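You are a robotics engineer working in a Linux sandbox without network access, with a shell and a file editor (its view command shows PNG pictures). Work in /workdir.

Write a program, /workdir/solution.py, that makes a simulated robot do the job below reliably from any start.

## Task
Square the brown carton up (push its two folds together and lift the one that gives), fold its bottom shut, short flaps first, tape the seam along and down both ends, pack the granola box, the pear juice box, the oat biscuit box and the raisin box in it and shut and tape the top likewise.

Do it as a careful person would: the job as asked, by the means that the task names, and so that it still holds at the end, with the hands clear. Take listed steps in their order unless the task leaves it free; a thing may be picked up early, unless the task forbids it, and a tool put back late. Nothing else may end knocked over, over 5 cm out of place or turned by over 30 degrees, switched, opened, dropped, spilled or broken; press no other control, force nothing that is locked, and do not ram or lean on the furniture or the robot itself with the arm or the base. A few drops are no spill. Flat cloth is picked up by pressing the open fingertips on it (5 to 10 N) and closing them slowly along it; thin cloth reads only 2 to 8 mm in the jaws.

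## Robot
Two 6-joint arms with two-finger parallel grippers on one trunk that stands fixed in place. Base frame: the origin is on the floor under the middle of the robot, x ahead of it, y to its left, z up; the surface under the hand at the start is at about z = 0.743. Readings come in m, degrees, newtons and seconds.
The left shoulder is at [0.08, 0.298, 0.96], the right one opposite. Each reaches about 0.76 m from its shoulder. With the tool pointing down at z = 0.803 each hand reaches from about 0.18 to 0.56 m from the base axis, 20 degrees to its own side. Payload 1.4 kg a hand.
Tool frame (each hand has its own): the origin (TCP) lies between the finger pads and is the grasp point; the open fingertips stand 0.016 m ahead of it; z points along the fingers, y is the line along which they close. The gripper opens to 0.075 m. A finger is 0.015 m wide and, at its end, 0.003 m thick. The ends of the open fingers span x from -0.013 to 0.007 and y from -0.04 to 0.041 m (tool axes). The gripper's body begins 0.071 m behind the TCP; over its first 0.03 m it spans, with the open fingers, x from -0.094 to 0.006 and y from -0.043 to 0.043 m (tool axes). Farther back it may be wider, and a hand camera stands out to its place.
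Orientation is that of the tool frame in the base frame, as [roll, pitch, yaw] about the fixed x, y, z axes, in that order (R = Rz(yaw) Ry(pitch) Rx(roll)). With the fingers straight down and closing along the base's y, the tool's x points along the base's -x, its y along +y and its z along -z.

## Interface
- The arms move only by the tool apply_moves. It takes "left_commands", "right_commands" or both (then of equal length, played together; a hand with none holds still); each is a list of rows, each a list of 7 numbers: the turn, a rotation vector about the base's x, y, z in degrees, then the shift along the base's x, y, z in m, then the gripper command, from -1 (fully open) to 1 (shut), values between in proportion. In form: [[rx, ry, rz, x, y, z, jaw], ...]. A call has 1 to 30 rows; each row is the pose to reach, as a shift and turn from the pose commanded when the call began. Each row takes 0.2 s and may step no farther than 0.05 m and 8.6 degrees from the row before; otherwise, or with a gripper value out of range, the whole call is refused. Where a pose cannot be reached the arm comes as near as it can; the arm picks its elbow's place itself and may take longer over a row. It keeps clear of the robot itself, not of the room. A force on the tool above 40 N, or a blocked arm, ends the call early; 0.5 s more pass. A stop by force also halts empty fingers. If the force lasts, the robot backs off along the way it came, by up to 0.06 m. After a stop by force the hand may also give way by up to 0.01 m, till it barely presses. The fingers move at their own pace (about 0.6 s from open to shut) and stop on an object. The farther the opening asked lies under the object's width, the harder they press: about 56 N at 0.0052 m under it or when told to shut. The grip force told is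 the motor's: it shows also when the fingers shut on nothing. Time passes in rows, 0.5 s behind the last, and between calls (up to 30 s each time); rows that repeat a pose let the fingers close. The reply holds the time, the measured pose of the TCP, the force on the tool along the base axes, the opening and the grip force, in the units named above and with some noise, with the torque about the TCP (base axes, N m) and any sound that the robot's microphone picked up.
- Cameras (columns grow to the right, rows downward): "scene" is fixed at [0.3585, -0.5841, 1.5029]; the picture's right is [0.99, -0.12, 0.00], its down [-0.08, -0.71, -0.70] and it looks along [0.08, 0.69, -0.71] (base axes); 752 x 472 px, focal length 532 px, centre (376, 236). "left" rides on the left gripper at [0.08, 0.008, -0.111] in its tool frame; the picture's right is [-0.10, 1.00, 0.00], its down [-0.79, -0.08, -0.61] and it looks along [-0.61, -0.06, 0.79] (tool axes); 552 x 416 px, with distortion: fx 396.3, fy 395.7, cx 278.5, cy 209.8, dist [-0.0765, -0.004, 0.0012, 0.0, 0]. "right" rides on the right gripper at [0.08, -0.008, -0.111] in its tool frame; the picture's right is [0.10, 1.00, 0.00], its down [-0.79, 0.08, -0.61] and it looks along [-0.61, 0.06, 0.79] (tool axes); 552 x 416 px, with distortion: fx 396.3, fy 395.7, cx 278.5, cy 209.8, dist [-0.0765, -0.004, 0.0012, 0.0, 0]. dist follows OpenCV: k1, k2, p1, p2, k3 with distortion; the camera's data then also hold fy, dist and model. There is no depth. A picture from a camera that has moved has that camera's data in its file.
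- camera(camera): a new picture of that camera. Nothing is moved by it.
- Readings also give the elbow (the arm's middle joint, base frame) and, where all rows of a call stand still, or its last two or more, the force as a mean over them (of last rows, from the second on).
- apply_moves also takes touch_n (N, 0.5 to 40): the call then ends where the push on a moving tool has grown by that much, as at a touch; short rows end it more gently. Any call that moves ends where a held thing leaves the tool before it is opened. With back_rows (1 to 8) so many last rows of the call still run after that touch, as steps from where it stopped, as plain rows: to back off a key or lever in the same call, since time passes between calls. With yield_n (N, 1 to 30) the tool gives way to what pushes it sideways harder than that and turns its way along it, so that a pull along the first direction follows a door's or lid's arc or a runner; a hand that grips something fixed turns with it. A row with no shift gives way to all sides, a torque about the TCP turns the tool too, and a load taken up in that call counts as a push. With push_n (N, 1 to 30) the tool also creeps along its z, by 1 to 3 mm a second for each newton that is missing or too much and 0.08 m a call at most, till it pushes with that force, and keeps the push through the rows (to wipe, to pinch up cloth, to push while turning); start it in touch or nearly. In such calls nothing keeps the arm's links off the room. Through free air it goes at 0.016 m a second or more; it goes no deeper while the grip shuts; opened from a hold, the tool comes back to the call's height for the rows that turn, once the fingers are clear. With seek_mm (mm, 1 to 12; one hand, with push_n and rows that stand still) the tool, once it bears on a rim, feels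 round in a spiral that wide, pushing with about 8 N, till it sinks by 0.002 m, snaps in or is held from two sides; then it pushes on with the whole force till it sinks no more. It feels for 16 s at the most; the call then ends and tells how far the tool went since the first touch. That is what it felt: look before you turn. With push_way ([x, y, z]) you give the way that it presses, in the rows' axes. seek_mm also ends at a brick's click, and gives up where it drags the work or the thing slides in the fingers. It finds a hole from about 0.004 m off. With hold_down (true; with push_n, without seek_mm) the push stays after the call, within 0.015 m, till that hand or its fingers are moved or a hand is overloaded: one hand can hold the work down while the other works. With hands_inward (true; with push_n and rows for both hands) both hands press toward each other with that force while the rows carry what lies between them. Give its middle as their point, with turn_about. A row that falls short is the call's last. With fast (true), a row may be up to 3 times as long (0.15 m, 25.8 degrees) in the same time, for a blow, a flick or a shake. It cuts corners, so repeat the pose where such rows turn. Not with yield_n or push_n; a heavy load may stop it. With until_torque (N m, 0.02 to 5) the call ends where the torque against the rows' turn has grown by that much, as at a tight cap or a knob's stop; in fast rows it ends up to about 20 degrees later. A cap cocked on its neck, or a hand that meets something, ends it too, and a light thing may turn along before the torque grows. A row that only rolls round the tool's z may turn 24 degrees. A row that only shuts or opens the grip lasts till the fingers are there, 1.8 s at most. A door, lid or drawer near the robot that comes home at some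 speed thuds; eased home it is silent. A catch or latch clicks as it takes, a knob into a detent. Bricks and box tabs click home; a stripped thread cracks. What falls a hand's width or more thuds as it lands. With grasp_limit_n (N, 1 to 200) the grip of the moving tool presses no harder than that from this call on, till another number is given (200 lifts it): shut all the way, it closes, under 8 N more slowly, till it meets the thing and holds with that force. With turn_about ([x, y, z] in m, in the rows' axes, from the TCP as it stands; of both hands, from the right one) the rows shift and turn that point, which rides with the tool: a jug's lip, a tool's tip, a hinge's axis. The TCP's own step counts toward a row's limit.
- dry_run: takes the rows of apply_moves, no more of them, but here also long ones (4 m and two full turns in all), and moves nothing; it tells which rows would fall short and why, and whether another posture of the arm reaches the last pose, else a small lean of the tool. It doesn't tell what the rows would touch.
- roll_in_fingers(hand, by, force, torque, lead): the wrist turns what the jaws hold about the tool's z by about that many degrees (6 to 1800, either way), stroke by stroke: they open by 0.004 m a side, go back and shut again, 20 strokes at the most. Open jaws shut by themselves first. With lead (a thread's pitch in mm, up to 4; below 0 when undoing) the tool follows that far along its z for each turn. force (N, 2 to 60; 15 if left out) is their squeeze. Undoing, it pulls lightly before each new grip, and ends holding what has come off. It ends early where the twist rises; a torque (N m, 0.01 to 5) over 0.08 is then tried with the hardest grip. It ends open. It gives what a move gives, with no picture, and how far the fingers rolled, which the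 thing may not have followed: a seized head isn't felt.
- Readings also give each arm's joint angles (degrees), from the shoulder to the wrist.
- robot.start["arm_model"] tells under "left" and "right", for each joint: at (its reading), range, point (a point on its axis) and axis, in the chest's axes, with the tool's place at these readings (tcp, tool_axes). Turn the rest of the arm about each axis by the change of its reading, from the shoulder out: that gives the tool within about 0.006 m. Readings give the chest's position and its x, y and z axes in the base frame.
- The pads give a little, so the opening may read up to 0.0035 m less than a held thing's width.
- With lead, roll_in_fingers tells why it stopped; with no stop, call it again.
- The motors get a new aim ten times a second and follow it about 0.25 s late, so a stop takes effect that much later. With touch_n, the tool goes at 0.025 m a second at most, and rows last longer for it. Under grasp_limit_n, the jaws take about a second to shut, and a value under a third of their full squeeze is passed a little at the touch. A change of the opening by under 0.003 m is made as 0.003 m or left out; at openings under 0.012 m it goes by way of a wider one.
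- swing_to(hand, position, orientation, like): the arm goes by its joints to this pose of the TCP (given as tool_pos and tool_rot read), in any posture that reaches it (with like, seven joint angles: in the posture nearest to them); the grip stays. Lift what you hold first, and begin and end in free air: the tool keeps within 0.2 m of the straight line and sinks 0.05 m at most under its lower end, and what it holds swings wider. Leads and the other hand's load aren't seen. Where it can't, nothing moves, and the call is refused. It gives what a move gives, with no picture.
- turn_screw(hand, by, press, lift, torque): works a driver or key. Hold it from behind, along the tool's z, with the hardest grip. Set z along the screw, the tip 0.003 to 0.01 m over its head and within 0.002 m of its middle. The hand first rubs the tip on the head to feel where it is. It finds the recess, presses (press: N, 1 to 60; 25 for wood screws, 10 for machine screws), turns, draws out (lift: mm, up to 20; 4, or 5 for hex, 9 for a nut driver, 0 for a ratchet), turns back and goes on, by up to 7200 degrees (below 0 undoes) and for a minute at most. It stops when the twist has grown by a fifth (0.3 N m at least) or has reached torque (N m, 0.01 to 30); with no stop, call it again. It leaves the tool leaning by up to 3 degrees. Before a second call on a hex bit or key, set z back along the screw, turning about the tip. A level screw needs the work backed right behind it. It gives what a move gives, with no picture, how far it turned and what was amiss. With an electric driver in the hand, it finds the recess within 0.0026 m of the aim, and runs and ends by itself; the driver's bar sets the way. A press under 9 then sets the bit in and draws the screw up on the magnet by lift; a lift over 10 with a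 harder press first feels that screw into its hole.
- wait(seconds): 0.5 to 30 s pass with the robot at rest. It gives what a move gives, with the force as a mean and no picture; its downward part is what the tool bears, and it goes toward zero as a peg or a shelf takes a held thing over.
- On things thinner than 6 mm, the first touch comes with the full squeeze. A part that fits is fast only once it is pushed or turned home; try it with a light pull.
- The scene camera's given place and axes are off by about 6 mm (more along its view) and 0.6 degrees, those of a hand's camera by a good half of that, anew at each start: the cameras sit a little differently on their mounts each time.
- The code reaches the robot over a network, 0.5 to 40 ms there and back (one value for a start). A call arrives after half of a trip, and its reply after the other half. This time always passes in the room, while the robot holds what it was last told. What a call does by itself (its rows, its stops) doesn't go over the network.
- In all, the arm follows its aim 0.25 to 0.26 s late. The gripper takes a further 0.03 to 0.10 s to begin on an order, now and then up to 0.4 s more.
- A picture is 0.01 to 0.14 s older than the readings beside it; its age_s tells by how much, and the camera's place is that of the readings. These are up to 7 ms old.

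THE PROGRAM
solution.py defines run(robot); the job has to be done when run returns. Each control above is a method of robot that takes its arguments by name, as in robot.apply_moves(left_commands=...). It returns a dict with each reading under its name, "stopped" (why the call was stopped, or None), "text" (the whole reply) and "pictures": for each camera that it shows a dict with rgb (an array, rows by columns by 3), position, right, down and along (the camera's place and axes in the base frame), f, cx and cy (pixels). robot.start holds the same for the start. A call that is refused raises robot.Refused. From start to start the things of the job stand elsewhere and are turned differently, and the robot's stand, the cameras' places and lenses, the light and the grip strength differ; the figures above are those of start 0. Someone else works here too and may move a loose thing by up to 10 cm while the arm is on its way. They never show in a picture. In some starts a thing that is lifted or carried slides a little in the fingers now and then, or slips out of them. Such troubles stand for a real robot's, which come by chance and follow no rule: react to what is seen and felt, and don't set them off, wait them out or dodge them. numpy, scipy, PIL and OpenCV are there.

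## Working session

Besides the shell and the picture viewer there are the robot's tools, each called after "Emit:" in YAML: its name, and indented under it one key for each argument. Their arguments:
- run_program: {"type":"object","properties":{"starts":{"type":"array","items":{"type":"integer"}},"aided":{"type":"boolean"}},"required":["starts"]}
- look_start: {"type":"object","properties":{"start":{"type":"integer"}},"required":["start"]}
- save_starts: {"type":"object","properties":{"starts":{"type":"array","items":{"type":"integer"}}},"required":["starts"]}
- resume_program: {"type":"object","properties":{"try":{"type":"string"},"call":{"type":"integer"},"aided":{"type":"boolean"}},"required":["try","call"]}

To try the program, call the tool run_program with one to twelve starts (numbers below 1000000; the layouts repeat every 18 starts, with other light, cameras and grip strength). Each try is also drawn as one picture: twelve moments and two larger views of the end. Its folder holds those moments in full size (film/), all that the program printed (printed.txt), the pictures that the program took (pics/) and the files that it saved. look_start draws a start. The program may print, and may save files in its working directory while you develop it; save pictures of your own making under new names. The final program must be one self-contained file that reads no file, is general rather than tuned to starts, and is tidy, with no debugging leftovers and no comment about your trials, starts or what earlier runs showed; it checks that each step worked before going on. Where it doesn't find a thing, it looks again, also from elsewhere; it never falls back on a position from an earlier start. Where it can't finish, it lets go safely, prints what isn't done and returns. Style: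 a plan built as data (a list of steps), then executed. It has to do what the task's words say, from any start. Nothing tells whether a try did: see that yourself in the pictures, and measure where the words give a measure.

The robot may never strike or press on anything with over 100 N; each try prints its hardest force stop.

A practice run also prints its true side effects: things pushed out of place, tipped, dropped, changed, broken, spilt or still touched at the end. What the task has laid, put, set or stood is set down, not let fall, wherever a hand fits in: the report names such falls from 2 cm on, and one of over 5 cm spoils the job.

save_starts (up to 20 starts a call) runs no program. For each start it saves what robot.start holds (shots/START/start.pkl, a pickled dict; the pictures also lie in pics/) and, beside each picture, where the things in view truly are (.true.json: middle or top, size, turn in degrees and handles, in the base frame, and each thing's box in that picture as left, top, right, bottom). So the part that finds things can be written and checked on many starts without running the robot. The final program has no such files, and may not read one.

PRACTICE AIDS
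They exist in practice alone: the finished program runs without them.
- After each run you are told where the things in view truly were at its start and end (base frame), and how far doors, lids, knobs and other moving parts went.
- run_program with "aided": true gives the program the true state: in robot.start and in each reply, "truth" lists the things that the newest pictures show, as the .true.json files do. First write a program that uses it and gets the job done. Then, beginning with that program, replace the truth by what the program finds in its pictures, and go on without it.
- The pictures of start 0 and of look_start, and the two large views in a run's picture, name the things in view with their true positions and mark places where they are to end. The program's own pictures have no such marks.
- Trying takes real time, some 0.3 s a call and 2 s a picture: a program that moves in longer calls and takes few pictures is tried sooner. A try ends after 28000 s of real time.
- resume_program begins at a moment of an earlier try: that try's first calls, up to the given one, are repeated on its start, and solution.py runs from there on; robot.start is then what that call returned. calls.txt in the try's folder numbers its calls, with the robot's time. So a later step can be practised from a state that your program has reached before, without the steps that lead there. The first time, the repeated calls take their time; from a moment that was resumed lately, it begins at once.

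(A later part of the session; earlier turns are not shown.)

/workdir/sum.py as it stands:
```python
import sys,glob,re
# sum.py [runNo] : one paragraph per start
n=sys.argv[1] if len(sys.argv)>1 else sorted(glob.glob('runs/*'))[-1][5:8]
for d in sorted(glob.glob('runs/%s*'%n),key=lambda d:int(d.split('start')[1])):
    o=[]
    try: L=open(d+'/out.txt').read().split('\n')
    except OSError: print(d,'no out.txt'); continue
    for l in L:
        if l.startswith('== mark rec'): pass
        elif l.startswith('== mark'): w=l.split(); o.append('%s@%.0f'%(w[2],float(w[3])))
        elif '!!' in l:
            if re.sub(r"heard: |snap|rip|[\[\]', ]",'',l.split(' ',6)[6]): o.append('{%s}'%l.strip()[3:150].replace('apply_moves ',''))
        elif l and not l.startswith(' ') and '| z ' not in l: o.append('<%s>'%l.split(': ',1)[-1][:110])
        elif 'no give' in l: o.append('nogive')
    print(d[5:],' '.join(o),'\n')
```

Emit:
run_program:
  starts: [36,37,38,41,43,44,45,50,51,53,92,106]
  aided: true

```text
start 36: the program ran to its end; ended at 1173 s after 622 calls; force stops 0; side effects: none; picture: runs/109_start36/film.png
truly, at the start (base frame, m): brown carton middle [0.381, 0.049, 0.749], turned -70.0 degrees; granola box middle [0.296, 0.315, 0.765], turned -62.0 degrees; brown carton inside top [0.339, 0.034, 0.836], turned -70.0 degrees; pear juice box middle [0.433, 0.293, 0.765], turned -133.0 degrees; oat biscuit box middle [0.577, 0.228, 0.762], turned -107.0 degrees; raisin box middle [0.52, 0.382, 0.759], turned -83.0 degrees; brown carton left bottom flap middle [0.284, 0.051, 0.756], turned to 0.0 degrees (shut 90.0, open 0.0); brown carton front bottom flap middle [0.293, 0.017, 0.749], turned to 0.0 degrees (shut 90.0, open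 0.0); brown carton left wall middle [0.369, 0.082, 0.756], turned to 2.0 degrees (shut 90.0, open 0.0); brown carton back bottom flap middle [0.351, -0.143, 0.759], turned to 0.0 degrees (shut 90.0, open 0.0); brown carton left top flap middle [0.453, 0.113, 0.756], turned to 0.0 degrees (shut 90.0, open 0.0); brown carton back wall middle [0.439, -0.11, 0.759], turned to 178.0 degrees (shut 90.0, open 0.0); brown carton right bottom flap middle [0.367, -0.174, 0.752], turned to -0.0 degrees (shut 90.0, open 0.0); brown carton front top flap middle [0.469, 0.081, 0.749], turned to 0.0 degrees (shut 90.0, open 0.0); brown carton right wall middle [0.451, -0.144, 0.752], turned to 2.0 degrees (shut 90.0, open 0.0); brown carton back top flap middle [0.527, -0.078, 0.759], turned to 0.0 degrees (shut 90.0, open 0.0)
truly, at the end (base frame, m): brown carton middle [0.483, -0.095, 0.8], turned -43.0 degrees; brown carton back wall middle [0.364, -0.222, 0.8], turned to 90.3 degrees (shut 90.0, open 0.0); brown carton back top flap middle [0.393, -0.191, 0.85], turned to 90.2 degrees (shut 90.0, open 0.0); brown carton right top flap middle [0.48, -0.213, 0.847], turned to 89.9 degrees (shut 90.0, open 0.0)
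truly, parts that move: brown carton left bottom flap turns from 90 (shut) to 0 (open) degrees: 0 at the start, -0.6 to 106.9 on the way, 89.7 at the end; brown carton front bottom flap turns from 90 (shut) to 0 (open) degrees: 0 at the start, -2.7 to 90.3 on the way, 90 at the end; brown carton left wall turns from 90 (shut) to 0 (open) degrees: 2 at the start, 2 to 135 on the way, 89.7 at the end; brown carton back bottom flap turns from 90 (shut) to 0 (open) degrees: 0 at the start, -8.4 to 90.3 on the way, 90 at the end; brown carton left top flap turns from 90 (shut) to 0 (open) degrees: 0 at the start, 0 to 106.6 on the way, 89.9 at the end; brown carton back wall turns from 90 (shut) to 0 (open) degrees: 178 at the start, 45 to 178 on the way, 90.3 at the end; brown carton right bottom flap turns from 90 (shut) to 0 (open) degrees: -0 at the start, -0 to 106.9 on the way, 89.7 at the end; brown carton front top flap turns from 90 (shut) to 0 (open) degrees: 0 at the start, -8 to 90.3 on the way, 90.2 at the end

start 37: the program ran to its end; ended at 1268 s after 650 calls; force stops 1, the hardest at 40 N; side effects: none; picture: runs/109_start37/film.png
truly, at the start (base frame, m): granola box middle [0.382, 0.074, 0.767], turned 20.0 degrees; brown carton inside top [0.481, -0.087, 0.838], turned -124.0 degrees; pear juice box middle [0.448, 0.277, 0.767], turned 77.0 degrees; oat biscuit box middle [0.602, 0.085, 0.764], turned 1.0 degrees; raisin box middle [0.626, 0.318, 0.761], turned 176.0 degrees; brown carton back bottom flap middle [0.346, -0.201, 0.761], turned to 0.0 degrees (shut 90.0, open 0.0); brown carton right bottom flap middle [0.329, -0.232, 0.754], turned to -0.0 degrees (shut 90.0, open 0.0); brown carton front bottom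 flap middle [0.44, -0.06, 0.751], turned to 0.0 degrees (shut 90.0, open 0.0); brown carton left bottom flap middle [0.463, -0.033, 0.758], turned to 0.0 degrees (shut 90.0, open 0.0); brown carton back wall middle [0.424, -0.253, 0.761], turned to 178.0 degrees (shut 90.0, open 0.0); brown carton right wall middle [0.404, -0.283, 0.754], turned to 2.0 degrees (shut 90.0, open 0.0); brown carton left wall middle [0.538, -0.083, 0.758], turned to 2.0 degrees (shut 90.0, open 0.0); brown carton back top flap middle [0.502, -0.305, 0.761], turned to 0.0 degrees (shut 90.0, open 0.0); brown carton right top flap middle [0.479, -0.332, 0.754], turned to -0.0 degrees (shut 90.0, open 0.0); brown carton front top flap middle [0.596, -0.164, 0.751], turned to 0.0 degrees (shut 90.0, open 0.0); brown carton left top flap middle [0.612, -0.133, 0.758], turned to 0.0 degrees (shut 90.0, open 0.0)
truly, at the end (base frame, m): brown carton middle [0.484, -0.091, 0.802], turned -43.0 degrees; red tape gun middle [0.421, -0.522, 0.778], turned 1.0 degrees; brown carton back wall middle [0.366, -0.218, 0.802], turned to 90.3 degrees (shut 90.0, open 0.0); brown carton back top flap middle [0.395, -0.187, 0.852], turned to 90.2 degrees (shut 90.0, open 0.0); brown carton right top flap middle [0.482, -0.208, 0.849], turned to 89.9 degrees (shut 90.0, open 0.0)
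truly, parts that move: brown carton back bottom flap turns from 90 (shut) to 0 (open) degrees: 0 at the start, -8 to 90.3 on the way, 90 at the end; brown carton right bottom flap turns from 90 (shut) to 0 (open) degrees: -0 at the start, -0 to 106.9 on the way, 89.7 at the end; brown carton front bottom flap turns from 90 (shut) to 0 (open) degrees: 0 at the start, -1.5 to 90.3 on the way, 90 at the end; brown carton left bottom flap turns from 90 (shut) to 0 (open) degrees: 0 at the start, -1 to 106.6 on the way, 89.7 at the end; brown carton back wall turns from 90 (shut) to 0 (open) degrees: 178 at the start, 45 to 178 on the way, 90.3 at the end; brown carton right wall turns from 90 (shut) to 0 (open) degrees: 2 at the start, 2 to 135 on the way, 89.7 at the end; brown carton left wall turns from 90 (shut) to 0 (open) degrees: 2 at the start, 2 to 135 on the way, 89.7 at the end; brown carton back top flap turns from 90 (shut) to 0 (open) degrees: 0 at the start, -2.9 to 90.3 on the way, 90.2 at the end

start 38: the program ran to its end; ended at 1191 s after 624 calls; force stops 0; side effects: none; picture: runs/109_start38/film.png
truly, at the start (base frame, m): brown carton middle [0.471, -0.153, 0.735], turned -104.0 degrees; granola box middle [0.475, 0.088, 0.751], turned 45.0 degrees; brown carton inside top [0.428, -0.142, 0.822], turned -104.0 degrees; pear juice box middle [0.465, 0.225, 0.751], turned -29.0 degrees; oat biscuit box middle [0.628, 0.03, 0.748], turned 21.0 degrees; raisin box middle [0.616, 0.145, 0.745], turned 98.0 degrees; brown carton front bottom flap middle [0.38, -0.131, 0.735], turned to 0.0 degrees (shut 90.0, open 0.0); brown carton left bottom flap middle [0.392, -0.098, 0.742], turned to 0.0 degrees (shut 90.0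, open 0.0); brown carton left wall middle [0.48, -0.119, 0.742], turned to 2.0 degrees (shut 90.0, open 0.0); brown carton back bottom flap middle [0.34, -0.296, 0.745], turned to 0.0 degrees (shut 90.0, open 0.0); brown carton back wall middle [0.431, -0.318, 0.745], turned to 178.0 degrees (shut 90.0, open 0.0); brown carton left top flap middle [0.567, -0.14, 0.742], turned to 0.0 degrees (shut 90.0, open 0.0); brown carton front top flap middle [0.562, -0.175, 0.735], turned to 0.0 degrees (shut 90.0, open 0.0); brown carton back top flap middle [0.522, -0.34, 0.745], turned to 0.0 degrees (shut 90.0, open 0.0)
truly, at the end (base frame, m): brown carton middle [0.495, -0.095, 0.785], turned -50.0 degrees; brown carton back wall middle [0.362, -0.208, 0.785], turned to 90.4 degrees (shut 90.0, open 0.0); brown carton back top flap middle [0.396, -0.18, 0.836], turned to 90.2 degrees (shut 90.0, open 0.0)
truly, parts that move: brown carton front bottom flap turns from 90 (shut) to 0 (open) degrees: 0 at the start, -2.9 to 90.3 on the way, 90 at the end; brown carton left bottom flap turns from 90 (shut) to 0 (open) degrees: 0 at the start, 0 to 107 on the way, 89.7 at the end; brown carton left wall turns from 90 (shut) to 0 (open) degrees: 2 at the start, 2 to 129.8 on the way, 89.6 at the end; brown carton back bottom flap turns from 90 (shut) to 0 (open) degrees: 0 at the start, -8.4 to 90.3 on the way, 90 at the end; brown carton back wall turns from 90 (shut) to 0 (open) degrees: 178 at the start, 50.2 to 178 on the way, 90.4 at the end; brown carton left top flap turns from 90 (shut) to 0 (open) degrees: 0 at the start, 0 to 106.9 on the way, 89.9 at the end; brown carton front top flap turns from 90 (shut) to 0 (open) degrees: 0 at the start, -9 to 90.3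 on the way, 89.9 at the end; brown carton back top flap turns from 90 (shut) to 0 (open) degrees: 0 at the start, -0.4 to 90.3 on the way, 90.2 at the end

start 41: the program ran to its end; ended at 1375 s after 764 calls; force stops 0; side effects: none; picture: runs/109_start41/film.png
truly, at the start (base frame, m): brown carton middle [0.464, -0.256, 0.739], turned -101.0 degrees; granola box middle [0.457, -0.068, 0.755], turned -99.0 degrees; brown carton inside top [0.42, -0.248, 0.826], turned -101.0 degrees; pear juice box middle [0.517, 0.076, 0.755], turned 100.0 degrees; oat biscuit box middle [0.692, -0.052, 0.752], turned -109.0 degrees; raisin box middle [0.614, 0.085, 0.749], turned 103.0 degrees; brown carton left bottom flap middle [0.382, -0.205, 0.746], turned to 0.0 degrees (shut 90.0, open 0.0); brown carton front bottom flap middle [0.372, -0.239, 0.739], turned to 0.0 degrees (shut 90.0, open 0.0); brown carton left wall middle [0.47, -0.222, 0.746], turned to 2.0 degrees (shut 90.0, open 0.0); brown carton back bottom flap middle [0.34, -0.406, 0.749], turned to 0.0 degrees (shut 90.0, open 0.0); brown carton back wall middle [0.433, -0.423, 0.749], turned to 178.0 degrees (shut 90.0, open 0.0); brown carton left top flap middle [0.559, -0.238, 0.746], turned to 0.0 degrees (shut 90.0, open 0.0); brown carton front top flap middle [0.556, -0.274, 0.739], turned to 0.0 degrees (shut 90.0, open 0.0); brown carton back top flap middle [0.525, -0.44, 0.749], turned to 0.0 degrees (shut 90.0, open 0.0)
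truly, at the end (base frame, m): brown carton middle [0.484, -0.09, 0.79], turned -43.0 degrees; brown carton back wall middle [0.367, -0.218, 0.79], turned to 90.1 degrees (shut 90.0, open 0.0); brown carton back top flap middle [0.396, -0.186, 0.84], turned to 90.2 degrees (shut 90.0, open 0.0)
truly, parts that move: brown carton left bottom flap turns from 90 (shut) to 0 (open) degrees: 0 at the start, -1.2 to 106.7 on the way, 89.7 at the end; brown carton front bottom flap turns from 90 (shut) to 0 (open) degrees: 0 at the start, 0 to 90.3 on the way, 90 at the end; brown carton left wall turns from 90 (shut) to 0 (open) degrees: 2 at the start, 2 to 135 on the way, 89.9 at the end; brown carton back bottom flap turns from 90 (shut) to 0 (open) degrees: 0 at the start, -8.3 to 90.3 on the way, 90 at the end; brown carton back wall turns from 90 (shut) to 0 (open) degrees: 178 at the start, 45 to 178 on the way, 90.1 at the end; brown carton left top flap turns from 90 (shut) to 0 (open) degrees: 0 at the start, -0.4 to 106.6 on the way, 90 at the end; brown carton front top flap turns from 90 (shut) to 0 (open) degrees: 0 at the start, -7.8 to 90.3 on the way, 90.3 at the end; brown carton back top flap turns from 90 (shut) to 0 (open) degrees: 0 at the start, -1.5 to 90.3 on the way, 90.2 at the end

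start 43: the program ran to its end; ended at 1294 s after 679 calls; force stops 0; side effects: none; picture: runs/109_start43/film.png
truly, at the start (base frame, m): brown carton middle [0.374, -0.223, 0.739], turned -72.0 degrees; granola box middle [0.455, 0.072, 0.755], turned 160.0 degrees; brown carton inside top [0.332, -0.237, 0.826], turned -72.0 degrees; pear juice box middle [0.431, 0.187, 0.755], turned 52.0 degrees; oat biscuit box middle [0.611, 0.049, 0.752], turned 30.0 degrees; raisin box middle [0.744, 0.069, 0.749], turned 168.0 degrees; brown carton left bottom flap middle [0.278, -0.218, 0.746], turned to 0.0 degrees (shut 90.0, open 0.0); brown carton left wall middle [0.363, -0.189, 0.746], turned to 2.0 degrees (shut 90.0, open 0.0); brown carton front bottom flap middle [0.285, -0.252, 0.739], turned to 0.0 degrees (shut 90.0, open 0.0); brown carton left top flap middle [0.448, -0.161, 0.746], turned to 0.0 degrees (shut 90.0, open 0.0); brown carton front top flap middle [0.463, -0.193, 0.739], turned to 0.0 degrees (shut 90.0, open 0.0); brown carton back wall middle [0.428, -0.384, 0.749], turned to 178.0 degrees (shut 90.0, open 0.0); brown carton back bottom flap middle [0.339, -0.413, 0.749], turned to 0.0 degrees (shut 90.0, open 0.0); brown carton back top flap middle [0.517, -0.354, 0.749], turned to 0.0 degrees (shut 90.0, open 0.0)
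truly, at the end (base frame, m): brown carton middle [0.486, -0.089, 0.79], turned -42.0 degrees; brown carton back wall middle [0.369, -0.218, 0.79], turned to 90.2 degrees (shut 90.0, open 0.0); brown carton back top flap middle [0.398, -0.186, 0.84], turned to 90.2 degrees (shut 90.0, open 0.0); red tape gun middle [0.434, -0.602, 0.766], turned 10.0 degrees
truly, parts that move: brown carton left bottom flap turns from 90 (shut) to 0 (open) degrees: 0 at the start, 0 to 107.1 on the way, 89.7 at the end; brown carton left wall turns from 90 (shut) to 0 (open) degrees: 2 at the start, 2 to 135 on the way, 89.8 at the end; brown carton front bottom flap turns from 90 (shut) to 0 (open) degrees: 0 at the start, -3.3 to 90.3 on the way, 90 at the end; brown carton left top flap turns from 90 (shut) to 0 (open) degrees: 0 at the start, -0.9 to 106.3 on the way, 90 at the end; brown carton front top flap turns from 90 (shut) to 0 (open) degrees: 0 at the start, -6.9 to 90.3 on the way, 90.3 at the end; brown carton back wall turns from 90 (shut) to 0 (open) degrees: 178 at the start, 45 to 178 on the way, 90.2 at the end; brown carton back bottom flap turns from 90 (shut) to 0 (open) degrees: 0 at the start, -9 to 90.3 on the way, 90 at the end; brown carton back top flap turns from 90 (shut) to 0 (open) degrees: 0 at the start, -1 to 90.3 on the way, 90.2 at the end

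start 44: the program ran to its end; ended at 1467 s after 793 calls; force stops 1, the hardest at 40 N; side effects: none; picture: runs/109_start44/film.png
truly, at the start (base frame, m): brown carton middle [0.52, -0.119, 0.738], turned -95.0 degrees; granola box middle [0.469, 0.092, 0.755], turned -4.0 degrees; brown carton inside top [0.475, -0.114, 0.825], turned -95.0 degrees; pear juice box middle [0.456, 0.198, 0.755], turned 29.0 degrees; oat biscuit box middle [0.599, 0.143, 0.752], turned -136.0 degrees; raisin box middle [0.708, 0.174, 0.749], turned 159.0 degrees; brown carton front bottom flap middle [0.426, -0.11, 0.738], turned to 0.0 degrees (shut 90.0, open 0.0); brown carton left bottom flap middle [0.433, -0.075, 0.745], turned to 0.0 degrees (shut 90.0, open 0.0); brown carton back bottom flap middle [0.41, -0.279, 0.748], turned to 0.0 degrees (shut 90.0, open 0.0); brown carton right bottom flap middle [0.411, -0.314, 0.741], turned to -0.0 degrees (shut 90.0, open 0.0); brown carton left wall middle [0.523, -0.084, 0.745], turned to 2.0 degrees (shut 90.0, open 0.0); brown carton back wall middle [0.504, -0.288, 0.748], turned to 178.0 degrees (shut 90.0, open 0.0); brown carton right wall middle [0.501, -0.323, 0.741], turned to 2.0 degrees (shut 90.0, open 0.0); brown carton left top flap middle [0.613, -0.092, 0.745], turned to 0.0 degrees (shut 90.0, open 0.0); brown carton front top flap middle [0.613, -0.127, 0.738], turned to 0.0 degrees (shut 90.0, open 0.0); brown carton back top flap middle [0.597, -0.296, 0.748], turned to 0.0 degrees (shut 90.0, open 0.0)
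truly, at the end (base frame, m): brown carton middle [0.486, -0.086, 0.789], turned -42.0 degrees; brown carton back wall middle [0.37, -0.216, 0.789], turned to 90.3 degrees (shut 90.0, open 0.0); brown carton back top flap middle [0.399, -0.183, 0.839], turned to 90.2 degrees (shut 90.0, open 0.0)
truly, parts that move: brown carton front bottom flap turns from 90 (shut) to 0 (open) degrees: 0 at the start, -0.1 to 90.3 on the way, 90 at the end; brown carton left bottom flap turns from 90 (shut) to 0 (open) degrees: 0 at the start, -0.5 to 108.5 on the way, 89.7 at the end; brown carton back bottom flap turns from 90 (shut) to 0 (open) degrees: 0 at the start, -8.2 to 90.3 on the way, 90 at the end; brown carton right bottom flap turns from 90 (shut) to 0 (open) degrees: -0 at the start, -0 to 106.5 on the way, 89.7 at the end; brown carton left wall turns from 90 (shut) to 0 (open) degrees: 2 at the start, 2 to 135 on the way, 89.7 at the end; brown carton back wall turns from 90 (shut) to 0 (open) degrees: 178 at the start, 45 to 178 on the way, 90.3 at the end; brown carton right wall turns from 90 (shut) to 0 (open) degrees: 2 at the start, 2 to 89.8 on the way, 89.7 at the end; brown carton left top flap turns from 90 (shut) to 0 (open) degrees: 0 at the start, -0.1 to 106.9 on the way, 90 at the end

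start 45: the program ran to its end; ended at 1235 s after 642 calls; force stops 0; side effects: none; picture: runs/109_start45/film.png
truly, at the start (base frame, m): brown carton middle [0.365, -0.075, 0.75], turned 9.0 degrees; granola box middle [0.4, 0.212, 0.766], turned 151.0 degrees; brown carton inside top [0.371, -0.119, 0.837], turned 9.0 degrees; pear juice box middle [0.235, 0.341, 0.766], turned -132.0 degrees; oat biscuit box middle [0.328, 0.377, 0.763], turned 97.0 degrees; raisin box middle [0.472, 0.366, 0.76], turned -48.0 degrees; brown carton left wall middle [0.33, -0.08, 0.757], turned to 2.0 degrees (shut 90.0, open 0.0); brown carton left top flap middle [0.316, 0.009, 0.757], turned to 0.0 degrees (shut 90.0, open 0.0); brown carton front top flap middle [0.351, 0.018, 0.75], turned to 0.0 degrees (shut 90.0, open 0.0); brown carton left bottom flap middle [0.343, -0.169, 0.757], turned to 0.0 degrees (shut 90.0, open 0.0); brown carton front bottom flap middle [0.379, -0.167, 0.75], turned to 0.0 degrees (shut 90.0, open 0.0); brown carton back top flap middle [0.519, 0.044, 0.76], turned to 0.0 degrees (shut 90.0, open 0.0); brown carton back wall middle [0.533, -0.049, 0.76], turned to 178.0 degrees (shut 90.0, open 0.0); brown carton back bottom flap middle [0.547, -0.142, 0.76], turned to 0.0 degrees (shut 90.0, open 0.0)
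truly, at the end (base frame, m): brown carton middle [0.495, -0.09, 0.801], turned -46.0 degrees; brown carton back wall middle [0.371, -0.211, 0.801], turned to 90.7 degrees (shut 90.0, open 0.0); brown carton back top flap middle [0.402, -0.181, 0.851], turned to 90.2 degrees (shut 90.0, open 0.0)
truly, parts that move: brown carton left wall turns from 90 (shut) to 0 (open) degrees: 2 at the start, 2 to 135 on the way, 89.3 at the end; brown carton left top flap turns from 90 (shut) to 0 (open) degrees: 0 at the start, 0 to 107.5 on the way, 90 at the end; brown carton front top flap turns from 90 (shut) to 0 (open) degrees: 0 at the start, -6.3 to 90.3 on the way, 90.3 at the end; brown carton left bottom flap turns from 90 (shut) to 0 (open) degrees: 0 at the start, -1.5 to 112.3 on the way, 89.7 at the end; brown carton front bottom flap turns from 90 (shut) to 0 (open) degrees: 0 at the start, -2.7 to 90.3 on the way, 90 at the end; brown carton back top flap turns from 90 (shut) to 0 (open) degrees: 0 at the start, -0.5 to 90.3 on the way, 90.2 at the end; brown carton back wall turns from 90 (shut) to 0 (open) degrees: 178 at the start, 45 to 178 on the way, 90.7 at the end; brown carton back bottom flap turns from 90 (shut) to 0 (open) degrees: 0 at the start, -8.5 to 90.3 on the way, 90 at the end

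start 50: the program ran to its end; ended at 1249 s after 670 calls; force stops 0; side effects: none; picture: runs/109_start50/film.png
truly, at the start (base frame, m): brown carton middle [0.406, -0.132, 0.738], turned -104.0 degrees; granola box middle [0.365, 0.134, 0.754], turned 25.0 degrees; brown carton inside top [0.362, -0.121, 0.824], turned -104.0 degrees; pear juice box middle [0.308, 0.313, 0.754], turned 147.0 degrees; oat biscuit box middle [0.606, 0.206, 0.751], turned 83.0 degrees; raisin box middle [0.521, 0.278, 0.748], turned 93.0 degrees; brown carton left bottom flap middle [0.327, -0.076, 0.744], turned to 0.0 degrees (shut 90.0, open 0.0); brown carton front bottom flap middle [0.315, -0.109, 0.738], turned to 0.0 degrees (shut 90.0, open 0.0); brown carton left wall middle [0.414, -0.098, 0.744], turned to 2.0 degrees (shut 90.0, open 0.0); brown carton back bottom flap middle [0.272, -0.274, 0.747], turned to 0.0 degrees (shut 90.0, open 0.0); brown carton left top flap middle [0.502, -0.121, 0.744], turned to 0.0 degrees (shut 90.0, open 0.0); brown carton back wall middle [0.363, -0.297, 0.747], turned to 178.0 degrees (shut 90.0, open 0.0); brown carton front top flap middle [0.497, -0.156, 0.738], turned to 0.0 degrees (shut 90.0, open 0.0); brown carton right bottom flap middle [0.267, -0.309, 0.741], turned to -0.0 degrees (shut 90.0, open 0.0); brown carton right wall middle [0.355, -0.331, 0.741], turned to 2.0 degrees (shut 90.0, open 0.0); brown carton back top flap middle [0.454, -0.32, 0.747], turned to 0.0 degrees (shut 90.0, open 0.0)
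truly, at the end (base frame, m): brown carton middle [0.486, -0.092, 0.788], turned -45.0 degrees; brown carton back wall middle [0.365, -0.216, 0.788], turned to 90.1 degrees (shut 90.0, open 0.0); brown carton back top flap middle [0.395, -0.185, 0.839], turned to 90.2 degrees (shut 90.0, open 0.0); brown carton right top flap middle [0.481, -0.209, 0.835], turned to 89.9 degrees (shut 90.0, open 0.0)
truly, parts that move: brown carton left bottom flap turns from 90 (shut) to 0 (open) degrees: 0 at the start, -0.3 to 107 on the way, 89.7 at the end; brown carton front bottom flap turns from 90 (shut) to 0 (open) degrees: 0 at the start, 0 to 90.3 on the way, 90 at the end; brown carton left wall turns from 90 (shut) to 0 (open) degrees: 2 at the start, 2 to 135 on the way, 89.9 at the end; brown carton back bottom flap turns from 90 (shut) to 0 (open) degrees: 0 at the start, -8.5 to 90.3 on the way, 90 at the end; brown carton left top flap turns from 90 (shut) to 0 (open) degrees: 0 at the start, -1.6 to 107 on the way, 89.9 at the end; brown carton back wall turns from 90 (shut) to 0 (open) degrees: 178 at the start, 45 to 178 on the way, 90.1 at the end; brown carton front top flap turns from 90 (shut) to 0 (open) degrees: 0 at the start, -7.1 to 90.3 on the way, 90 at the end; brown carton right bottom flap turns from 90 (shut) to 0 (open) degrees: -0 at the start, -0 to 106.3 on the way, 89.7 at the end

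start 51: the program ran to its end; ended at 1233 s after 651 calls; force stops 0; side effects: none; picture: runs/109_start51/film.png
truly, at the start (base frame, m): granola box middle [0.372, 0.104, 0.752], turned -128.0 degrees; brown carton inside top [0.372, -0.277, 0.822], turned -107.0 degrees; pear juice box middle [0.508, 0.049, 0.752], turned -3.0 degrees; oat biscuit box middle [0.449, -0.043, 0.749], turned 84.0 degrees; raisin box middle [0.619, 0.014, 0.746], turned -147.0 degrees; brown carton front bottom flap middle [0.325, -0.262, 0.736], turned to 0.0 degrees (shut 90.0, open 0.0); brown carton left bottom flap middle [0.339, -0.23, 0.742], turned to 0.0 degrees (shut 90.0, open 0.0); brown carton back bottom flap middle [0.274, -0.425, 0.745], turned to 0.0 degrees (shut 90.0, open 0.0); brown carton left wall middle [0.425, -0.257, 0.742], turned to 2.0 degrees (shut 90.0, open 0.0); brown carton back wall middle [0.364, -0.452, 0.745], turned to 178.0 degrees (shut 90.0, open 0.0); brown carton right bottom flap middle [0.268, -0.459, 0.739], turned to -0.0 degrees (shut 90.0, open 0.0); brown carton right wall middle [0.354, -0.486, 0.739], turned to 2.0 degrees (shut 90.0, open 0.0); brown carton front top flap middle [0.504, -0.318, 0.736], turned to 0.0 degrees (shut 90.0, open 0.0); brown carton left top flap middle [0.511, -0.283, 0.742], turned to 0.0 degrees (shut 90.0, open 0.0); brown carton back top flap middle [0.454, -0.48, 0.745], turned to 0.0 degrees (shut 90.0, open 0.0); brown carton right top flap middle [0.44, -0.513, 0.739], turned to -0.0 degrees (shut 90.0, open 0.0)
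truly, at the end (base frame, m): brown carton middle [0.495, -0.09, 0.786], turned -47.0 degrees; red tape gun middle [0.323, -0.668, 0.763], turned -4.0 degrees; brown carton back wall middle [0.368, -0.208, 0.786], turned to 90.2 degrees (shut 90.0, open 0.0); brown carton back top flap middle [0.399, -0.179, 0.837], turned to 90.2 degrees (shut 90.0, open 0.0)
truly, parts that move: brown carton front bottom flap turns from 90 (shut) to 0 (open) degrees: 0 at the start, -0.4 to 90.3 on the way, 90 at the end; brown carton left bottom flap turns from 90 (shut) to 0 (open) degrees: 0 at the start, 0 to 106.6 on the way, 89.7 at the end; brown carton back bottom flap turns from 90 (shut) to 0 (open) degrees: 0 at the start, -9.1 to 90.3 on the way, 90 at the end; brown carton left wall turns from 90 (shut) to 0 (open) degrees: 2 at the start, 2 to 135 on the way, 89.8 at the end; brown carton back wall turns from 90 (shut) to 0 (open) degrees: 178 at the start, 45 to 178 on the way, 90.2 at the end; brown carton right bottom flap turns from 90 (shut) to 0 (open) degrees: -0 at the start, -0.1 to 106.6 on the way, 89.7 at the end; brown carton right wall turns from 90 (shut) to 0 (open) degrees: 2 at the start, 2 to 135 on the way, 89.8 at the end; brown carton front top flap turns from 90 (shut) to 0 (open) degrees: 0 at the start, -8.9 to 90.3 on the way, 90.3 at the end

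start 53: the program ran to its end; ended at 1363 s after 716 calls; force stops 5, the hardest at 40 N; side effects: none; picture: runs/109_start53/film.png
truly, at the start (base frame, m): brown carton middle [0.449, -0.088, 0.745], turned -69.0 degrees; granola box middle [0.242, 0.072, 0.762], turned -106.0 degrees; brown carton inside top [0.408, -0.104, 0.832], turned -69.0 degrees; pear juice box middle [0.348, 0.309, 0.762], turned -173.0 degrees; oat biscuit box middle [0.485, 0.124, 0.759], turned 19.0 degrees; raisin box middle [0.484, 0.244, 0.756], turned -112.0 degrees; brown carton left bottom flap middle [0.353, -0.087, 0.752], turned to 0.0 degrees (shut 90.0, open 0.0); brown carton front bottom flap middle [0.362, -0.122, 0.745], turned to 0.0 degrees (shut 90.0, open 0.0); brown carton left wall middle [0.437, -0.055, 0.752], turned to 2.0 degrees (shut 90.0, open 0.0); brown carton back bottom flap middle [0.423, -0.28, 0.755], turned to 0.0 degrees (shut 90.0, open 0.0); brown carton right bottom flap middle [0.439, -0.311, 0.748], turned to -0.0 degrees (shut 90.0, open 0.0); brown carton back wall middle [0.511, -0.246, 0.755], turned to 178.0 degrees (shut 90.0, open 0.0); brown carton left top flap middle [0.521, -0.023, 0.752], turned to 0.0 degrees (shut 90.0, open 0.0); brown carton front top flap middle [0.537, -0.054, 0.745], turned to 0.0 degrees (shut 90.0, open 0.0); brown carton back top flap middle [0.598, -0.212, 0.755], turned to 0.0 degrees (shut 90.0, open 0.0)
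truly, at the end (base frame, m): brown carton middle [0.48, -0.092, 0.796], turned -43.0 degrees; brown carton back wall middle [0.363, -0.22, 0.796], turned to 90.3 degrees (shut 90.0, open 0.0); brown carton back top flap middle [0.392, -0.189, 0.846], turned to 90.2 degrees (shut 90.0, open 0.0); brown carton right top flap middle [0.479, -0.21, 0.843], turned to 89.9 degrees (shut 90.0, open 0.0); brown carton left top flap middle [0.364, -0.103, 0.843], turned to 89.9 degrees (shut 90.0, open 0.0)
truly, parts that move: brown carton left bottom flap turns from 90 (shut) to 0 (open) degrees: 0 at the start, -0.8 to 106.4 on the way, 89.7 at the end; brown carton front bottom flap turns from 90 (shut) to 0 (open) degrees: 0 at the start, -3.1 to 90.3 on the way, 90 at the end; brown carton left wall turns from 90 (shut) to 0 (open) degrees: 2 at the start, 2 to 135 on the way, 89.7 at the end; brown carton back bottom flap turns from 90 (shut) to 0 (open) degrees: 0 at the start, -8.4 to 90.3 on the way, 90 at the end; brown carton right bottom flap turns from 90 (shut) to 0 (open) degrees: -0 at the start, -0.9 to 106.1 on the way, 89.7 at the end; brown carton back wall turns from 90 (shut) to 0 (open) degrees: 178 at the start, 45 to 178 on the way, 90.3 at the end; brown carton left top flap turns from 90 (shut) to 0 (open) degrees: 0 at the start, 0 to 105.8 on the way, 89.9 at the end; brown carton front top flap turns from 90 (shut) to 0 (open) degrees: 0 at the start, -9.7 to 90.3 on the way, 90.1 at the end

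start 92: the program ran to its end; ended at 213 s after 135 calls; force stops 0; side effects: none; picture: runs/109_start92/film.png
truly, at the start (base frame, m): brown carton middle [0.521, -0.155, 0.751], turned -104.0 degrees; granola box middle [0.525, 0.086, 0.767], turned 45.0 degrees; brown carton inside top [0.478, -0.144, 0.837], turned -104.0 degrees; pear juice box middle [0.515, 0.224, 0.767], turned -29.0 degrees; oat biscuit box middle [0.678, 0.029, 0.764], turned 21.0 degrees; raisin box middle [0.666, 0.144, 0.761], turned 98.0 degrees; brown carton front bottom flap middle [0.43, -0.132, 0.751], turned to 0.0 degrees (shut 90.0, open 0.0); brown carton left bottom flap middle [0.442, -0.099, 0.758], turned to 0.0 degrees (shut 90.0, open 0.0); brown carton back bottom flap middle [0.39, -0.297, 0.76], turned to 0.0 degrees (shut 90.0, open 0.0); brown carton right bottom flap middle [0.385, -0.332, 0.754], turned to -0.0 degrees (shut 90.0, open 0.0); brown carton left wall middle [0.53, -0.12, 0.758], turned to 2.0 degrees (shut 90.0, open 0.0); brown carton back wall middle [0.481, -0.32, 0.76], turned to 178.0 degrees (shut 90.0, open 0.0); brown carton right wall middle [0.473, -0.354, 0.754], turned to 2.0 degrees (shut 90.0, open 0.0); brown carton left top flap middle [0.617, -0.142, 0.758], turned to 0.0 degrees (shut 90.0, open 0.0); brown carton front top flap middle [0.612, -0.177, 0.751], turned to 0.0 degrees (shut 90.0, open 0.0); brown carton back top flap middle [0.572, -0.342, 0.76], turned to 0.0 degrees (shut 90.0, open 0.0)
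truly, at the end (base frame, m): brown carton middle [0.574, 0.149, 0.751], turned -103.0 degrees; granola box middle [0.391, 0.292, 0.767], turned 178.0 degrees; brown carton inside top [0.53, 0.159, 0.837], turned -103.0 degrees; pear juice box middle [0.516, 0.311, 0.767], turned -12.0 degrees; oat biscuit box middle [0.574, 0.35, 0.764], turned -17.0 degrees; raisin box middle [0.697, 0.279, 0.761], turned 76.0 degrees; brown carton back bottom flap middle [0.449, 0.023, 0.833], turned to 0.2 degrees (shut 90.0, open 0.0); brown carton right bottom flap middle [0.442, -0.022, 0.79], turned to 0.3 degrees (shut 90.0, open 0.0); brown carton left bottom flap middle [0.496, 0.214, 0.793], turned to 0.1 degrees (shut 90.0, open 0.0); brown carton back wall middle [0.54, 0.002, 0.833], turned to 152.6 degrees (shut 90.0, open 0.0); brown carton right wall middle [0.53, -0.042, 0.79], turned to 27.4 degrees (shut 90.0, open 0.0)
truly, parts that move: brown carton front bottom flap turns from 90 (shut) to 0 (open) degrees: 0 at the start, 0 to 0.5 on the way, 0.2 at the end; brown carton left bottom flap turns from 90 (shut) to 0 (open) degrees: 0 at the start, 0 to 0.1 on the way, 0.1 at the end; brown carton back bottom flap turns from 90 (shut) to 0 (open) degrees: 0 at the start, 0 to 0.2 on the way, 0.2 at the end; brown carton right bottom flap turns from 90 (shut) to 0 (open) degrees: -0 at the start, -0 to 0.4 on the way, 0.3 at the end; brown carton left wall turns from 90 (shut) to 0 (open) degrees: 2 at the start, 2 to 108.9 on the way, 27.4 at the end; brown carton back wall turns from 90 (shut) to 0 (open) degrees: 178 at the start, 71.1 to 178 on the way, 152.6 at the end; brown carton right wall turns from 90 (shut) to 0 (open) degrees: 2 at the start, 2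 to 108.9 on the way, 27.4 at the end; brown carton left top flap turns from 90 (shut) to 0 (open) degrees: 0 at the start, 0 to 2 on the way, 1.4 at the end

start 106: the program ran to its end; ended at 1382 s after 737 calls; force stops 0; side effects: none; picture: runs/109_start106/film.png
truly, at the start (base frame, m): brown carton middle [0.357, -0.147, 0.749], turned -106.0 degrees; granola box middle [0.4, 0.081, 0.765], turned -29.0 degrees; brown carton inside top [0.314, -0.135, 0.835], turned -106.0 degrees; pear juice box middle [0.451, 0.242, 0.765], turned 18.0 degrees; oat biscuit box middle [0.621, 0.16, 0.762], turned -11.0 degrees; raisin box middle [0.551, -0.007, 0.759], turned 112.0 degrees; brown carton front bottom flap middle [0.267, -0.122, 0.749], turned to 0.0 degrees (shut 90.0, open 0.0); brown carton left bottom flap middle [0.28, -0.089, 0.756], turned to 0.0 degrees (shut 90.0, open 0.0); brown carton left wall middle [0.367, -0.114, 0.756], turned to 2.0 degrees (shut 90.0, open 0.0); brown carton back bottom flap middle [0.221, -0.286, 0.759], turned to 0.0 degrees (shut 90.0, open 0.0); brown carton back wall middle [0.311, -0.311, 0.759], turned to 178.0 degrees (shut 90.0, open 0.0); brown carton left top flap middle [0.453, -0.138, 0.756], turned to 0.0 degrees (shut 90.0, open 0.0); brown carton front top flap middle [0.447, -0.173, 0.749], turned to 0.0 degrees (shut 90.0, open 0.0); brown carton right bottom flap middle [0.215, -0.32, 0.752], turned to -0.0 degrees (shut 90.0, open 0.0); brown carton right wall middle [0.302, -0.345, 0.752], turned to 2.0 degrees (shut 90.0, open 0.0); brown carton back top flap middle [0.402, -0.336, 0.759], turned to 0.0 degrees (shut 90.0, open 0.0)
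truly, at the end (base frame, m): brown carton middle [0.485, -0.091, 0.799], turned -43.0 degrees; brown carton back wall middle [0.367, -0.219, 0.799], turned to 90.2 degrees (shut 90.0, open 0.0); brown carton back top flap middle [0.396, -0.187, 0.85], turned to 90.2 degrees (shut 90.0, open 0.0); red tape gun middle [0.417, -0.668, 0.776], turned 23.0 degrees
truly, parts that move: brown carton front bottom flap turns from 90 (shut) to 0 (open) degrees: 0 at the start, 0 to 90.3 on the way, 90 at the end; brown carton left bottom flap turns from 90 (shut) to 0 (open) degrees: 0 at the start, 0 to 106.5 on the way, 89.7 at the end; brown carton left wall turns from 90 (shut) to 0 (open) degrees: 2 at the start, 2 to 135 on the way, 89.8 at the end; brown carton back bottom flap turns from 90 (shut) to 0 (open) degrees: 0 at the start, -8.3 to 90.3 on the way, 90 at the end; brown carton back wall turns from 90 (shut) to 0 (open) degrees: 178 at the start, 45 to 178 on the way, 90.2 at the end; brown carton left top flap turns from 90 (shut) to 0 (open) degrees: 0 at the start, 0 to 106.8 on the way, 90 at the end; brown carton front top flap turns from 90 (shut) to 0 (open) degrees: 0 at the start, -6.8 to 90.3 on the way, 90.2 at the end; brown carton right bottom flap turns from 90 (shut) to 0 (open) degrees: -0 at the start, -0 to 107 on the way, 89.7 at the end
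```

```bash
cd /workdir; python3 sum.py 109 | sed -E 's/(survey|stand|pack[123]|home|shorts2?|longs2?|flip)@[0-9]+ //g' | cut -c1-1700
```

```text
109_start36 square@108 tape@476 pack4@805 {908.3 ['stopped in row 3 (right hand): the held thing left the tool; the commanded pose is now the measured one']} {909.4 swing_to ['stopped (right hand): the held thing left the tool; the commanded pose is now the measured one']} {911.7 ['stopped in row 3 (right hand): the held thing left the tool; the commanded pose is now the measured one']} tape2@1141 clear@1173 end@1173 

109_start37 {106.3 ['stopped in row 14 (left hand): the force on the tool passed its limit at 40 N (the readings are from after the stop); the comma} <the arms have stopped: stopped in row 14 (left hand): the force on the tool passed its limit at 40 N (the read> fail1@108 square@167 {185.6 ["right hand out of reach, approached as far as the arm can: row 1 (row 1: the arm can't take that pose from this posture; short } tape@562 <the carton was in the way of a box> fail2@832 pack4@904 {1003.9 ['stopped in row 3 (right hand): the held thing left the tool; the commanded pose is now the measured one']} tape2@1238 clear@1268 end@1268 

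109_start38 square@144 tape@508 pack4@828 tape2@1161 clear@1191 end@1191 

109_start41 <the pear juice box has been moved> fail1@125 square@235 tape@605 <the granola box has been moved> fail2@731 pack4@1025 tape2@1344 clear@1375 end@1375 

109_start43 <the raisin box has been moved> fail1@71 <the granola box has been moved> fail2@150 square@264 tape@634 pack4@945 tape2@1264 clear@1294 end@1294 

109_start44 <the granola box has been moved> fail1@48 {122.2 ['stopped in row 14 (left hand): the force on the tool passed its limit at 40 N (the readings are from after the stop); the comma} <the arms have stopped: stopped in row 14 (left hand): the force on the tool passed its limit at 40 N (the read> fail2@124 square@181 {530.3 ['stopped in row 17 (right hand): the held thing left the tool; the commanded pose is now the measured one']} <the arms have stopped: stopped in row 17 (right hand): the held thing left the tool; the commanded pose is now> fail3@532 tape@772 pack4@1096 tape2@1437 clear@1466 end@1466 

109_start45 square@210 tape@579 <the granola box has been moved> fail1@678 pack4@886 tape2@1205 clear@1235 end@1235 

109_start50 square@106 {124.6 ["right hand out of reach, approached as far as the arm can: row 1 (row 1: the arm can't take that pose from this posture; short } {216.5 ['stopped in row 2 (left hand): the held thing left the tool; the commanded pose is now the measured one']} <the tape gun has been moved> fail1@378 <the tape gun has been moved> fail2@432 tape@562 pack4@884 {982.7 ['stopped in row 3 (left hand): the held thing left the tool; the commanded pose is now the measured one']} {983.4 swing_to ['stopped (right hand): the held thing left the tool; the commanded pose is now the measured one']} tape2@1219 clear@1249 end@1249 

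109_start51 square@255 tape@597 <the oat biscuit box has been moved> fail1@854 pack4@907 {990.1 ['stopped in row 4 (left hand): the held thing left the tool; the commanded pose is now the measured one']} {990.9 swing_to ['stopped (left hand): the held thing left the tool; the commanded pose is now the measured one']} {1082.8 ["left hand out of reach, approached as far as the arm can: row 24 (row 24: the arm can't take that pose from this posture; shor} tape2@1228 clear@1233 end@1233 

109_start53 {106.1 ['stopped in row 12 (left hand): the force on the tool passed its limit at 40 N (the readings are from after the stop); the comma} <the arms have stopped: stopped in row 12 (left hand): the force on the tool passed its limit at 40 N (the read> fail1@108 {161.7 ['stopped in row 11 (left hand): the force on the tool passed its limit at 40 N (the readings are from after the stop); the comma} <the arms have stopped: stopped in row 11 (left hand): the force on the tool passed its limit at 40 N (the read> fail2@163 {191.4 ['stopped in row 18 (left hand): the force on the tool passed its limit at 40 N (the readings are from after the stop); the comma} <the arms have stopped: stopped in row 18 (left hand): the force on the tool passed its limit at 40 N (the read> fail3@193 {219.7 ['stopped in row 12 (left hand): the force on the tool passed its limit at 40 N (the readings are from after the stop); the comma} <the arms have stopped: stopped in row 12 (left hand): the force on the tool passed its limit at 40 N (the read> fail4@221 {270.3 ['stopped in row 14 (left hand): the force on the tool passed its limit at 40 N (the readings are from after the stop); the comma} <the arms have stopped: stopped in row 14 (left hand): the force on the tool passed its limit at 40 N (the read> fail5@272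 square@329 <a long flap springs back> fail6@552 tape@734 {867.0 ["left hand out of reach, approached as far as the arm can: row 10 (row 10: the arm would meet the robot's body; short by 0.004 m} {868.6 ["left hand out of reach, approached as far as the arm can: row 1 (row 1: the arm would meet the robot's body; short by 0.007 m a} {870.2 ["left hand out of reach, approached as far

109_start92 <the carton does not look as expected> fail1@189 <the carton does not look as expected> fail2@197 <the carton does not look as expected> fail3@205 <the carton does not look as expected> <GAVE UP (Failed) at square> end@213 

109_start106 <the granola box has been moved> fail1@44 square@149 <the tape does not take> fail2@402 <the tape does not take> fail3@503 tape@649 {927.3 ['stopped in row 5 (left hand): the held thing left the tool; the commanded pose is now the measured one']} <the arms have stopped: stopped in row 5 (left hand): the held thing left the tool; the commanded pose is now t> fail4@929 pack4@1033 tape2@1350 clear@1382 end@1382 
```

```bash
cd /workdir; tail -32 runs/109_start92/out.txt | cut -c1-200; grep -n "" runs/109_start92/calls.txt | sed -n 92,116p | cut -c1-150; ls runs/109_start92/ runs/109_start92/film
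```

```text
  > pick_up granola box (0.53 0.08 225) off 0.000 dip 90
   spot True gran 3,-4,1 | z -3
   spot True gran 1,-6,1 | z -3
  > put_down (0.40 0.29 -2)
  > drag oat biscuit box (0.68 0.03 22) -> (0.61 0.05 22) left z [ 0.7  -0.31 -0.64] nx -0.00
   spot True oat  8,-6,2 | z -3
   spot True oat  -8,-10,1 | z -3
   spot False oat  -28,3,3 | z -3
   spot True oat  8,-4,1 | z -3
   spot True oat  5,-6,2 | z -3
  > drag oat biscuit box (0.67 0.03 21) -> (0.60 0.05 21) left z [ 0.59 -0.26 -0.77] nx -0.00
   spot True oat  6,-7,2 | z -3
   spot True oat  8,-3,0 | z -3
   spot True oat  7,-6,1 | z -3
   spot True oat  5,-6,1 | z -3
  > pick_up oat biscuit box (0.60 0.05 21) off 0.000 dip 55
   spot True oat  2,-5,1 | z -3
   spot True oat  3,-7,1 | z -3
  > put_down (0.57 0.31 1)
   peek#47 t=189 | err [ -14. -160.   43.] -1 wall 27.4 
square the carton up: the carton does not look as expected
== mark fail1 188.8 cpu 22
   peek#50 t=197 | err [ -14. -160.   43.] -1 wall 27.4 
recover: the carton does not look as expected
== mark fail2 196.8 cpu 24
   peek#53 t=205 | err [ -14. -160.   43.] -1 wall 27.4 
recover: the carton does not look as expected
== mark fail3 204.8 cpu 26
   peek#56 t=213 | err [ -14. -160.   43.] -1 wall 27.4 
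recover: the carton does not look as expected
GAVE UP (Failed) at square
== mark end 212.7 cpu 28
92:92 123.7 s apply_moves
93:93 123.7 s camera
94:94 123.7 s camera
95:95 127.8 s apply_moves
96:96 130.7 s apply_moves
97:97 132.4 s apply_moves
98:98 135.6 s apply_moves
99:99 136.5 s apply_moves
100:100 139.2 s apply_moves
101:101 140.5 s apply_moves
102:102 141.8 s apply_moves
103:103 145.7 s apply_moves
104:104 146.8 s apply_moves
105:105 149.9 s apply_moves
106:106 155.3 s apply_moves
107:107 160.6 s apply_moves
108:108 165.4 s apply_moves
109:109 168.1 s apply_moves
110:110 174.7 s apply_moves
111:111 177.4 s apply_moves
112:112 182.5 s apply_moves
113:113 183.6 s apply_moves
114:114 188.8 s apply_moves
115:115 188.8 s camera
116:116 188.8 s camera
runs/109_start92/:
calls.txt
film
film.png
log.pkl
out.txt
pics
pics.pkl
printed.txt
solution.py

runs/109_start92/film:
00_0s.png
01_20s.png
02_43s.png
03_67s.png
04_82s.png
05_90s.png
06_102s.png
07_114s.png
08_131s.png
09_165s.png
10_189s.png
11_213s.png
```

```bash
cd /workdir; sed -n '1,/mark square/p' runs/109_start53/out.txt | grep -v "spot\|mark rec" | cut -c1-170
```

```text
== mark survey 22.3 cpu 14
gran -0,-0,0 | pear 3,3,-0 | oat  3,-0,-0 | rais 3,2,-0 | tape 9,-1,0 | z -6 [-0.4  0.2  0.   0.7 -1.2 -0.5] [0.1 0.4 0.7 1.8 0.8 2. ]
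   peek#18 t=22 | err [ 1. -2. -7.] -0 wall 2.0 
  > choose_station (0.48 -0.17 21) -> (0.45 -0.12 0) spare 0.027 
  > pick_up oat biscuit box (0.49 0.12 19) off 0.000 dip 90
  > put_down (0.50 0.37 9)
  > plan_shift (0.48 -0.17 21) -> (0.45 -0.12 0)
   see#25 t=89 [ 0.448 -0.118] yaw -1 skew -88 n0 f0 l0 r0 sup 0.80/101 | err [ 1.  0. -7.] -0 wall 2.0 
   !! 106.1 apply_moves ['stopped in row 12 (left hand): the force on the tool passed its limit at 40 N (the readings are from after the stop); the commanded pose is now 
square the carton up: the arms have stopped: stopped in row 12 (left hand): the force on the tool passed its limit at 40 N (the readings are from after the stop); the com
== mark fail1 107.6 cpu 19
   see#28 t=117 [ 0.448 -0.103] yaw -1 skew -88 n0 f0 l0 r0 sup 0.78/101 | err [ 1.  1. -7.] -0 wall 2.0 
  > choose_station (0.45 -0.10 -1) -> (0.45 -0.10 -1) spare 0.033 
  > pick_up raisin box (0.49 0.25 68) off 0.015 dip 90
  > put_down (0.47 0.27 -4)
   !! 161.7 apply_moves ['stopped in row 11 (left hand): the force on the tool passed its limit at 40 N (the readings are from after the stop); the commanded pose is now 
square the carton up: the arms have stopped: stopped in row 11 (left hand): the force on the tool passed its limit at 40 N (the readings are from after the stop); the com
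== mark fail2 163.2 cpu 20
   see#35 t=172 [ 0.445 -0.094] yaw 0 skew -88 n0 f0 l0 r0 sup 0.78/98 | err [ 1.  1. -7.] 0 wall 2.0 
  > choose_station (0.45 -0.09 0) -> (0.45 -0.09 0) spare 0.033 
   !! 191.4 apply_moves ['stopped in row 18 (left hand): the force on the tool passed its limit at 40 N (the readings are from after the stop); the commanded pose is now 
square the carton up: the arms have stopped: stopped in row 18 (left hand): the force on the tool passed its limit at 40 N (the readings are from after the stop); the com
== mark fail3 192.9 cpu 21
   see#38 t=202 [ 0.447 -0.082] yaw 1 skew -88 n0 f0 l0 r0 sup 0.78/96 | err [ 1.  1. -7.] 0 wall 2.0 
  > choose_station (0.45 -0.08 1) -> (0.45 -0.08 1) spare 0.024 
   !! 219.7 apply_moves ['stopped in row 12 (left hand): the force on the tool passed its limit at 40 N (the readings are from after the stop); the commanded pose is now 
square the carton up: the arms have stopped: stopped in row 12 (left hand): the force on the tool passed its limit at 40 N (the readings are from after the stop); the com
== mark fail4 221.1 cpu 21
   see#41 t=230 [ 0.449 -0.068] yaw 0 skew -88 n0 f0 l0 r0 sup 0.78/95 | err [ 1.  0. -7.] 0 wall 2.0 
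  > choose_station (0.45 -0.07 0) -> (0.45 -0.12 0) spare 0.027 
  > plan_shift (0.45 -0.07 0) -> (0.45 -0.12 0)
   see#44 t=252 [ 0.452 -0.118] yaw -0 skew -88 n0 f0 l0 r0 sup 0.78/99 | err [ 1.  0. -7.] 0 wall 2.0 
   !! 270.3 apply_moves ['stopped in row 14 (left hand): the force on the tool passed its limit at 40 N (the readings are from after the stop); the commanded pose is now 
square the carton up: the arms have stopped: stopped in row 14 (left hand): the force on the tool passed its limit at 40 N (the readings are from after the stop); the com
== mark fail5 271.8 cpu 23
   see#47 t=281 [ 0.45  -0.104] yaw -0 skew -88 n0 f0 l0 r0 sup 0.79/102 | err [ 1. -0. -7.] -0 wall 2.0 
  > choose_station (0.45 -0.10 -0) -> (0.45 -0.10 -0) spare 0.033 
   see#50 t=329 [0.449 0.061] yaw -0 skew 0 n-1 f-1 l1 r-1 sup 0.60/133 | err [ 2.  4. -5.] -0 wall 90.5 
== mark square 329.1 cpu 24
```

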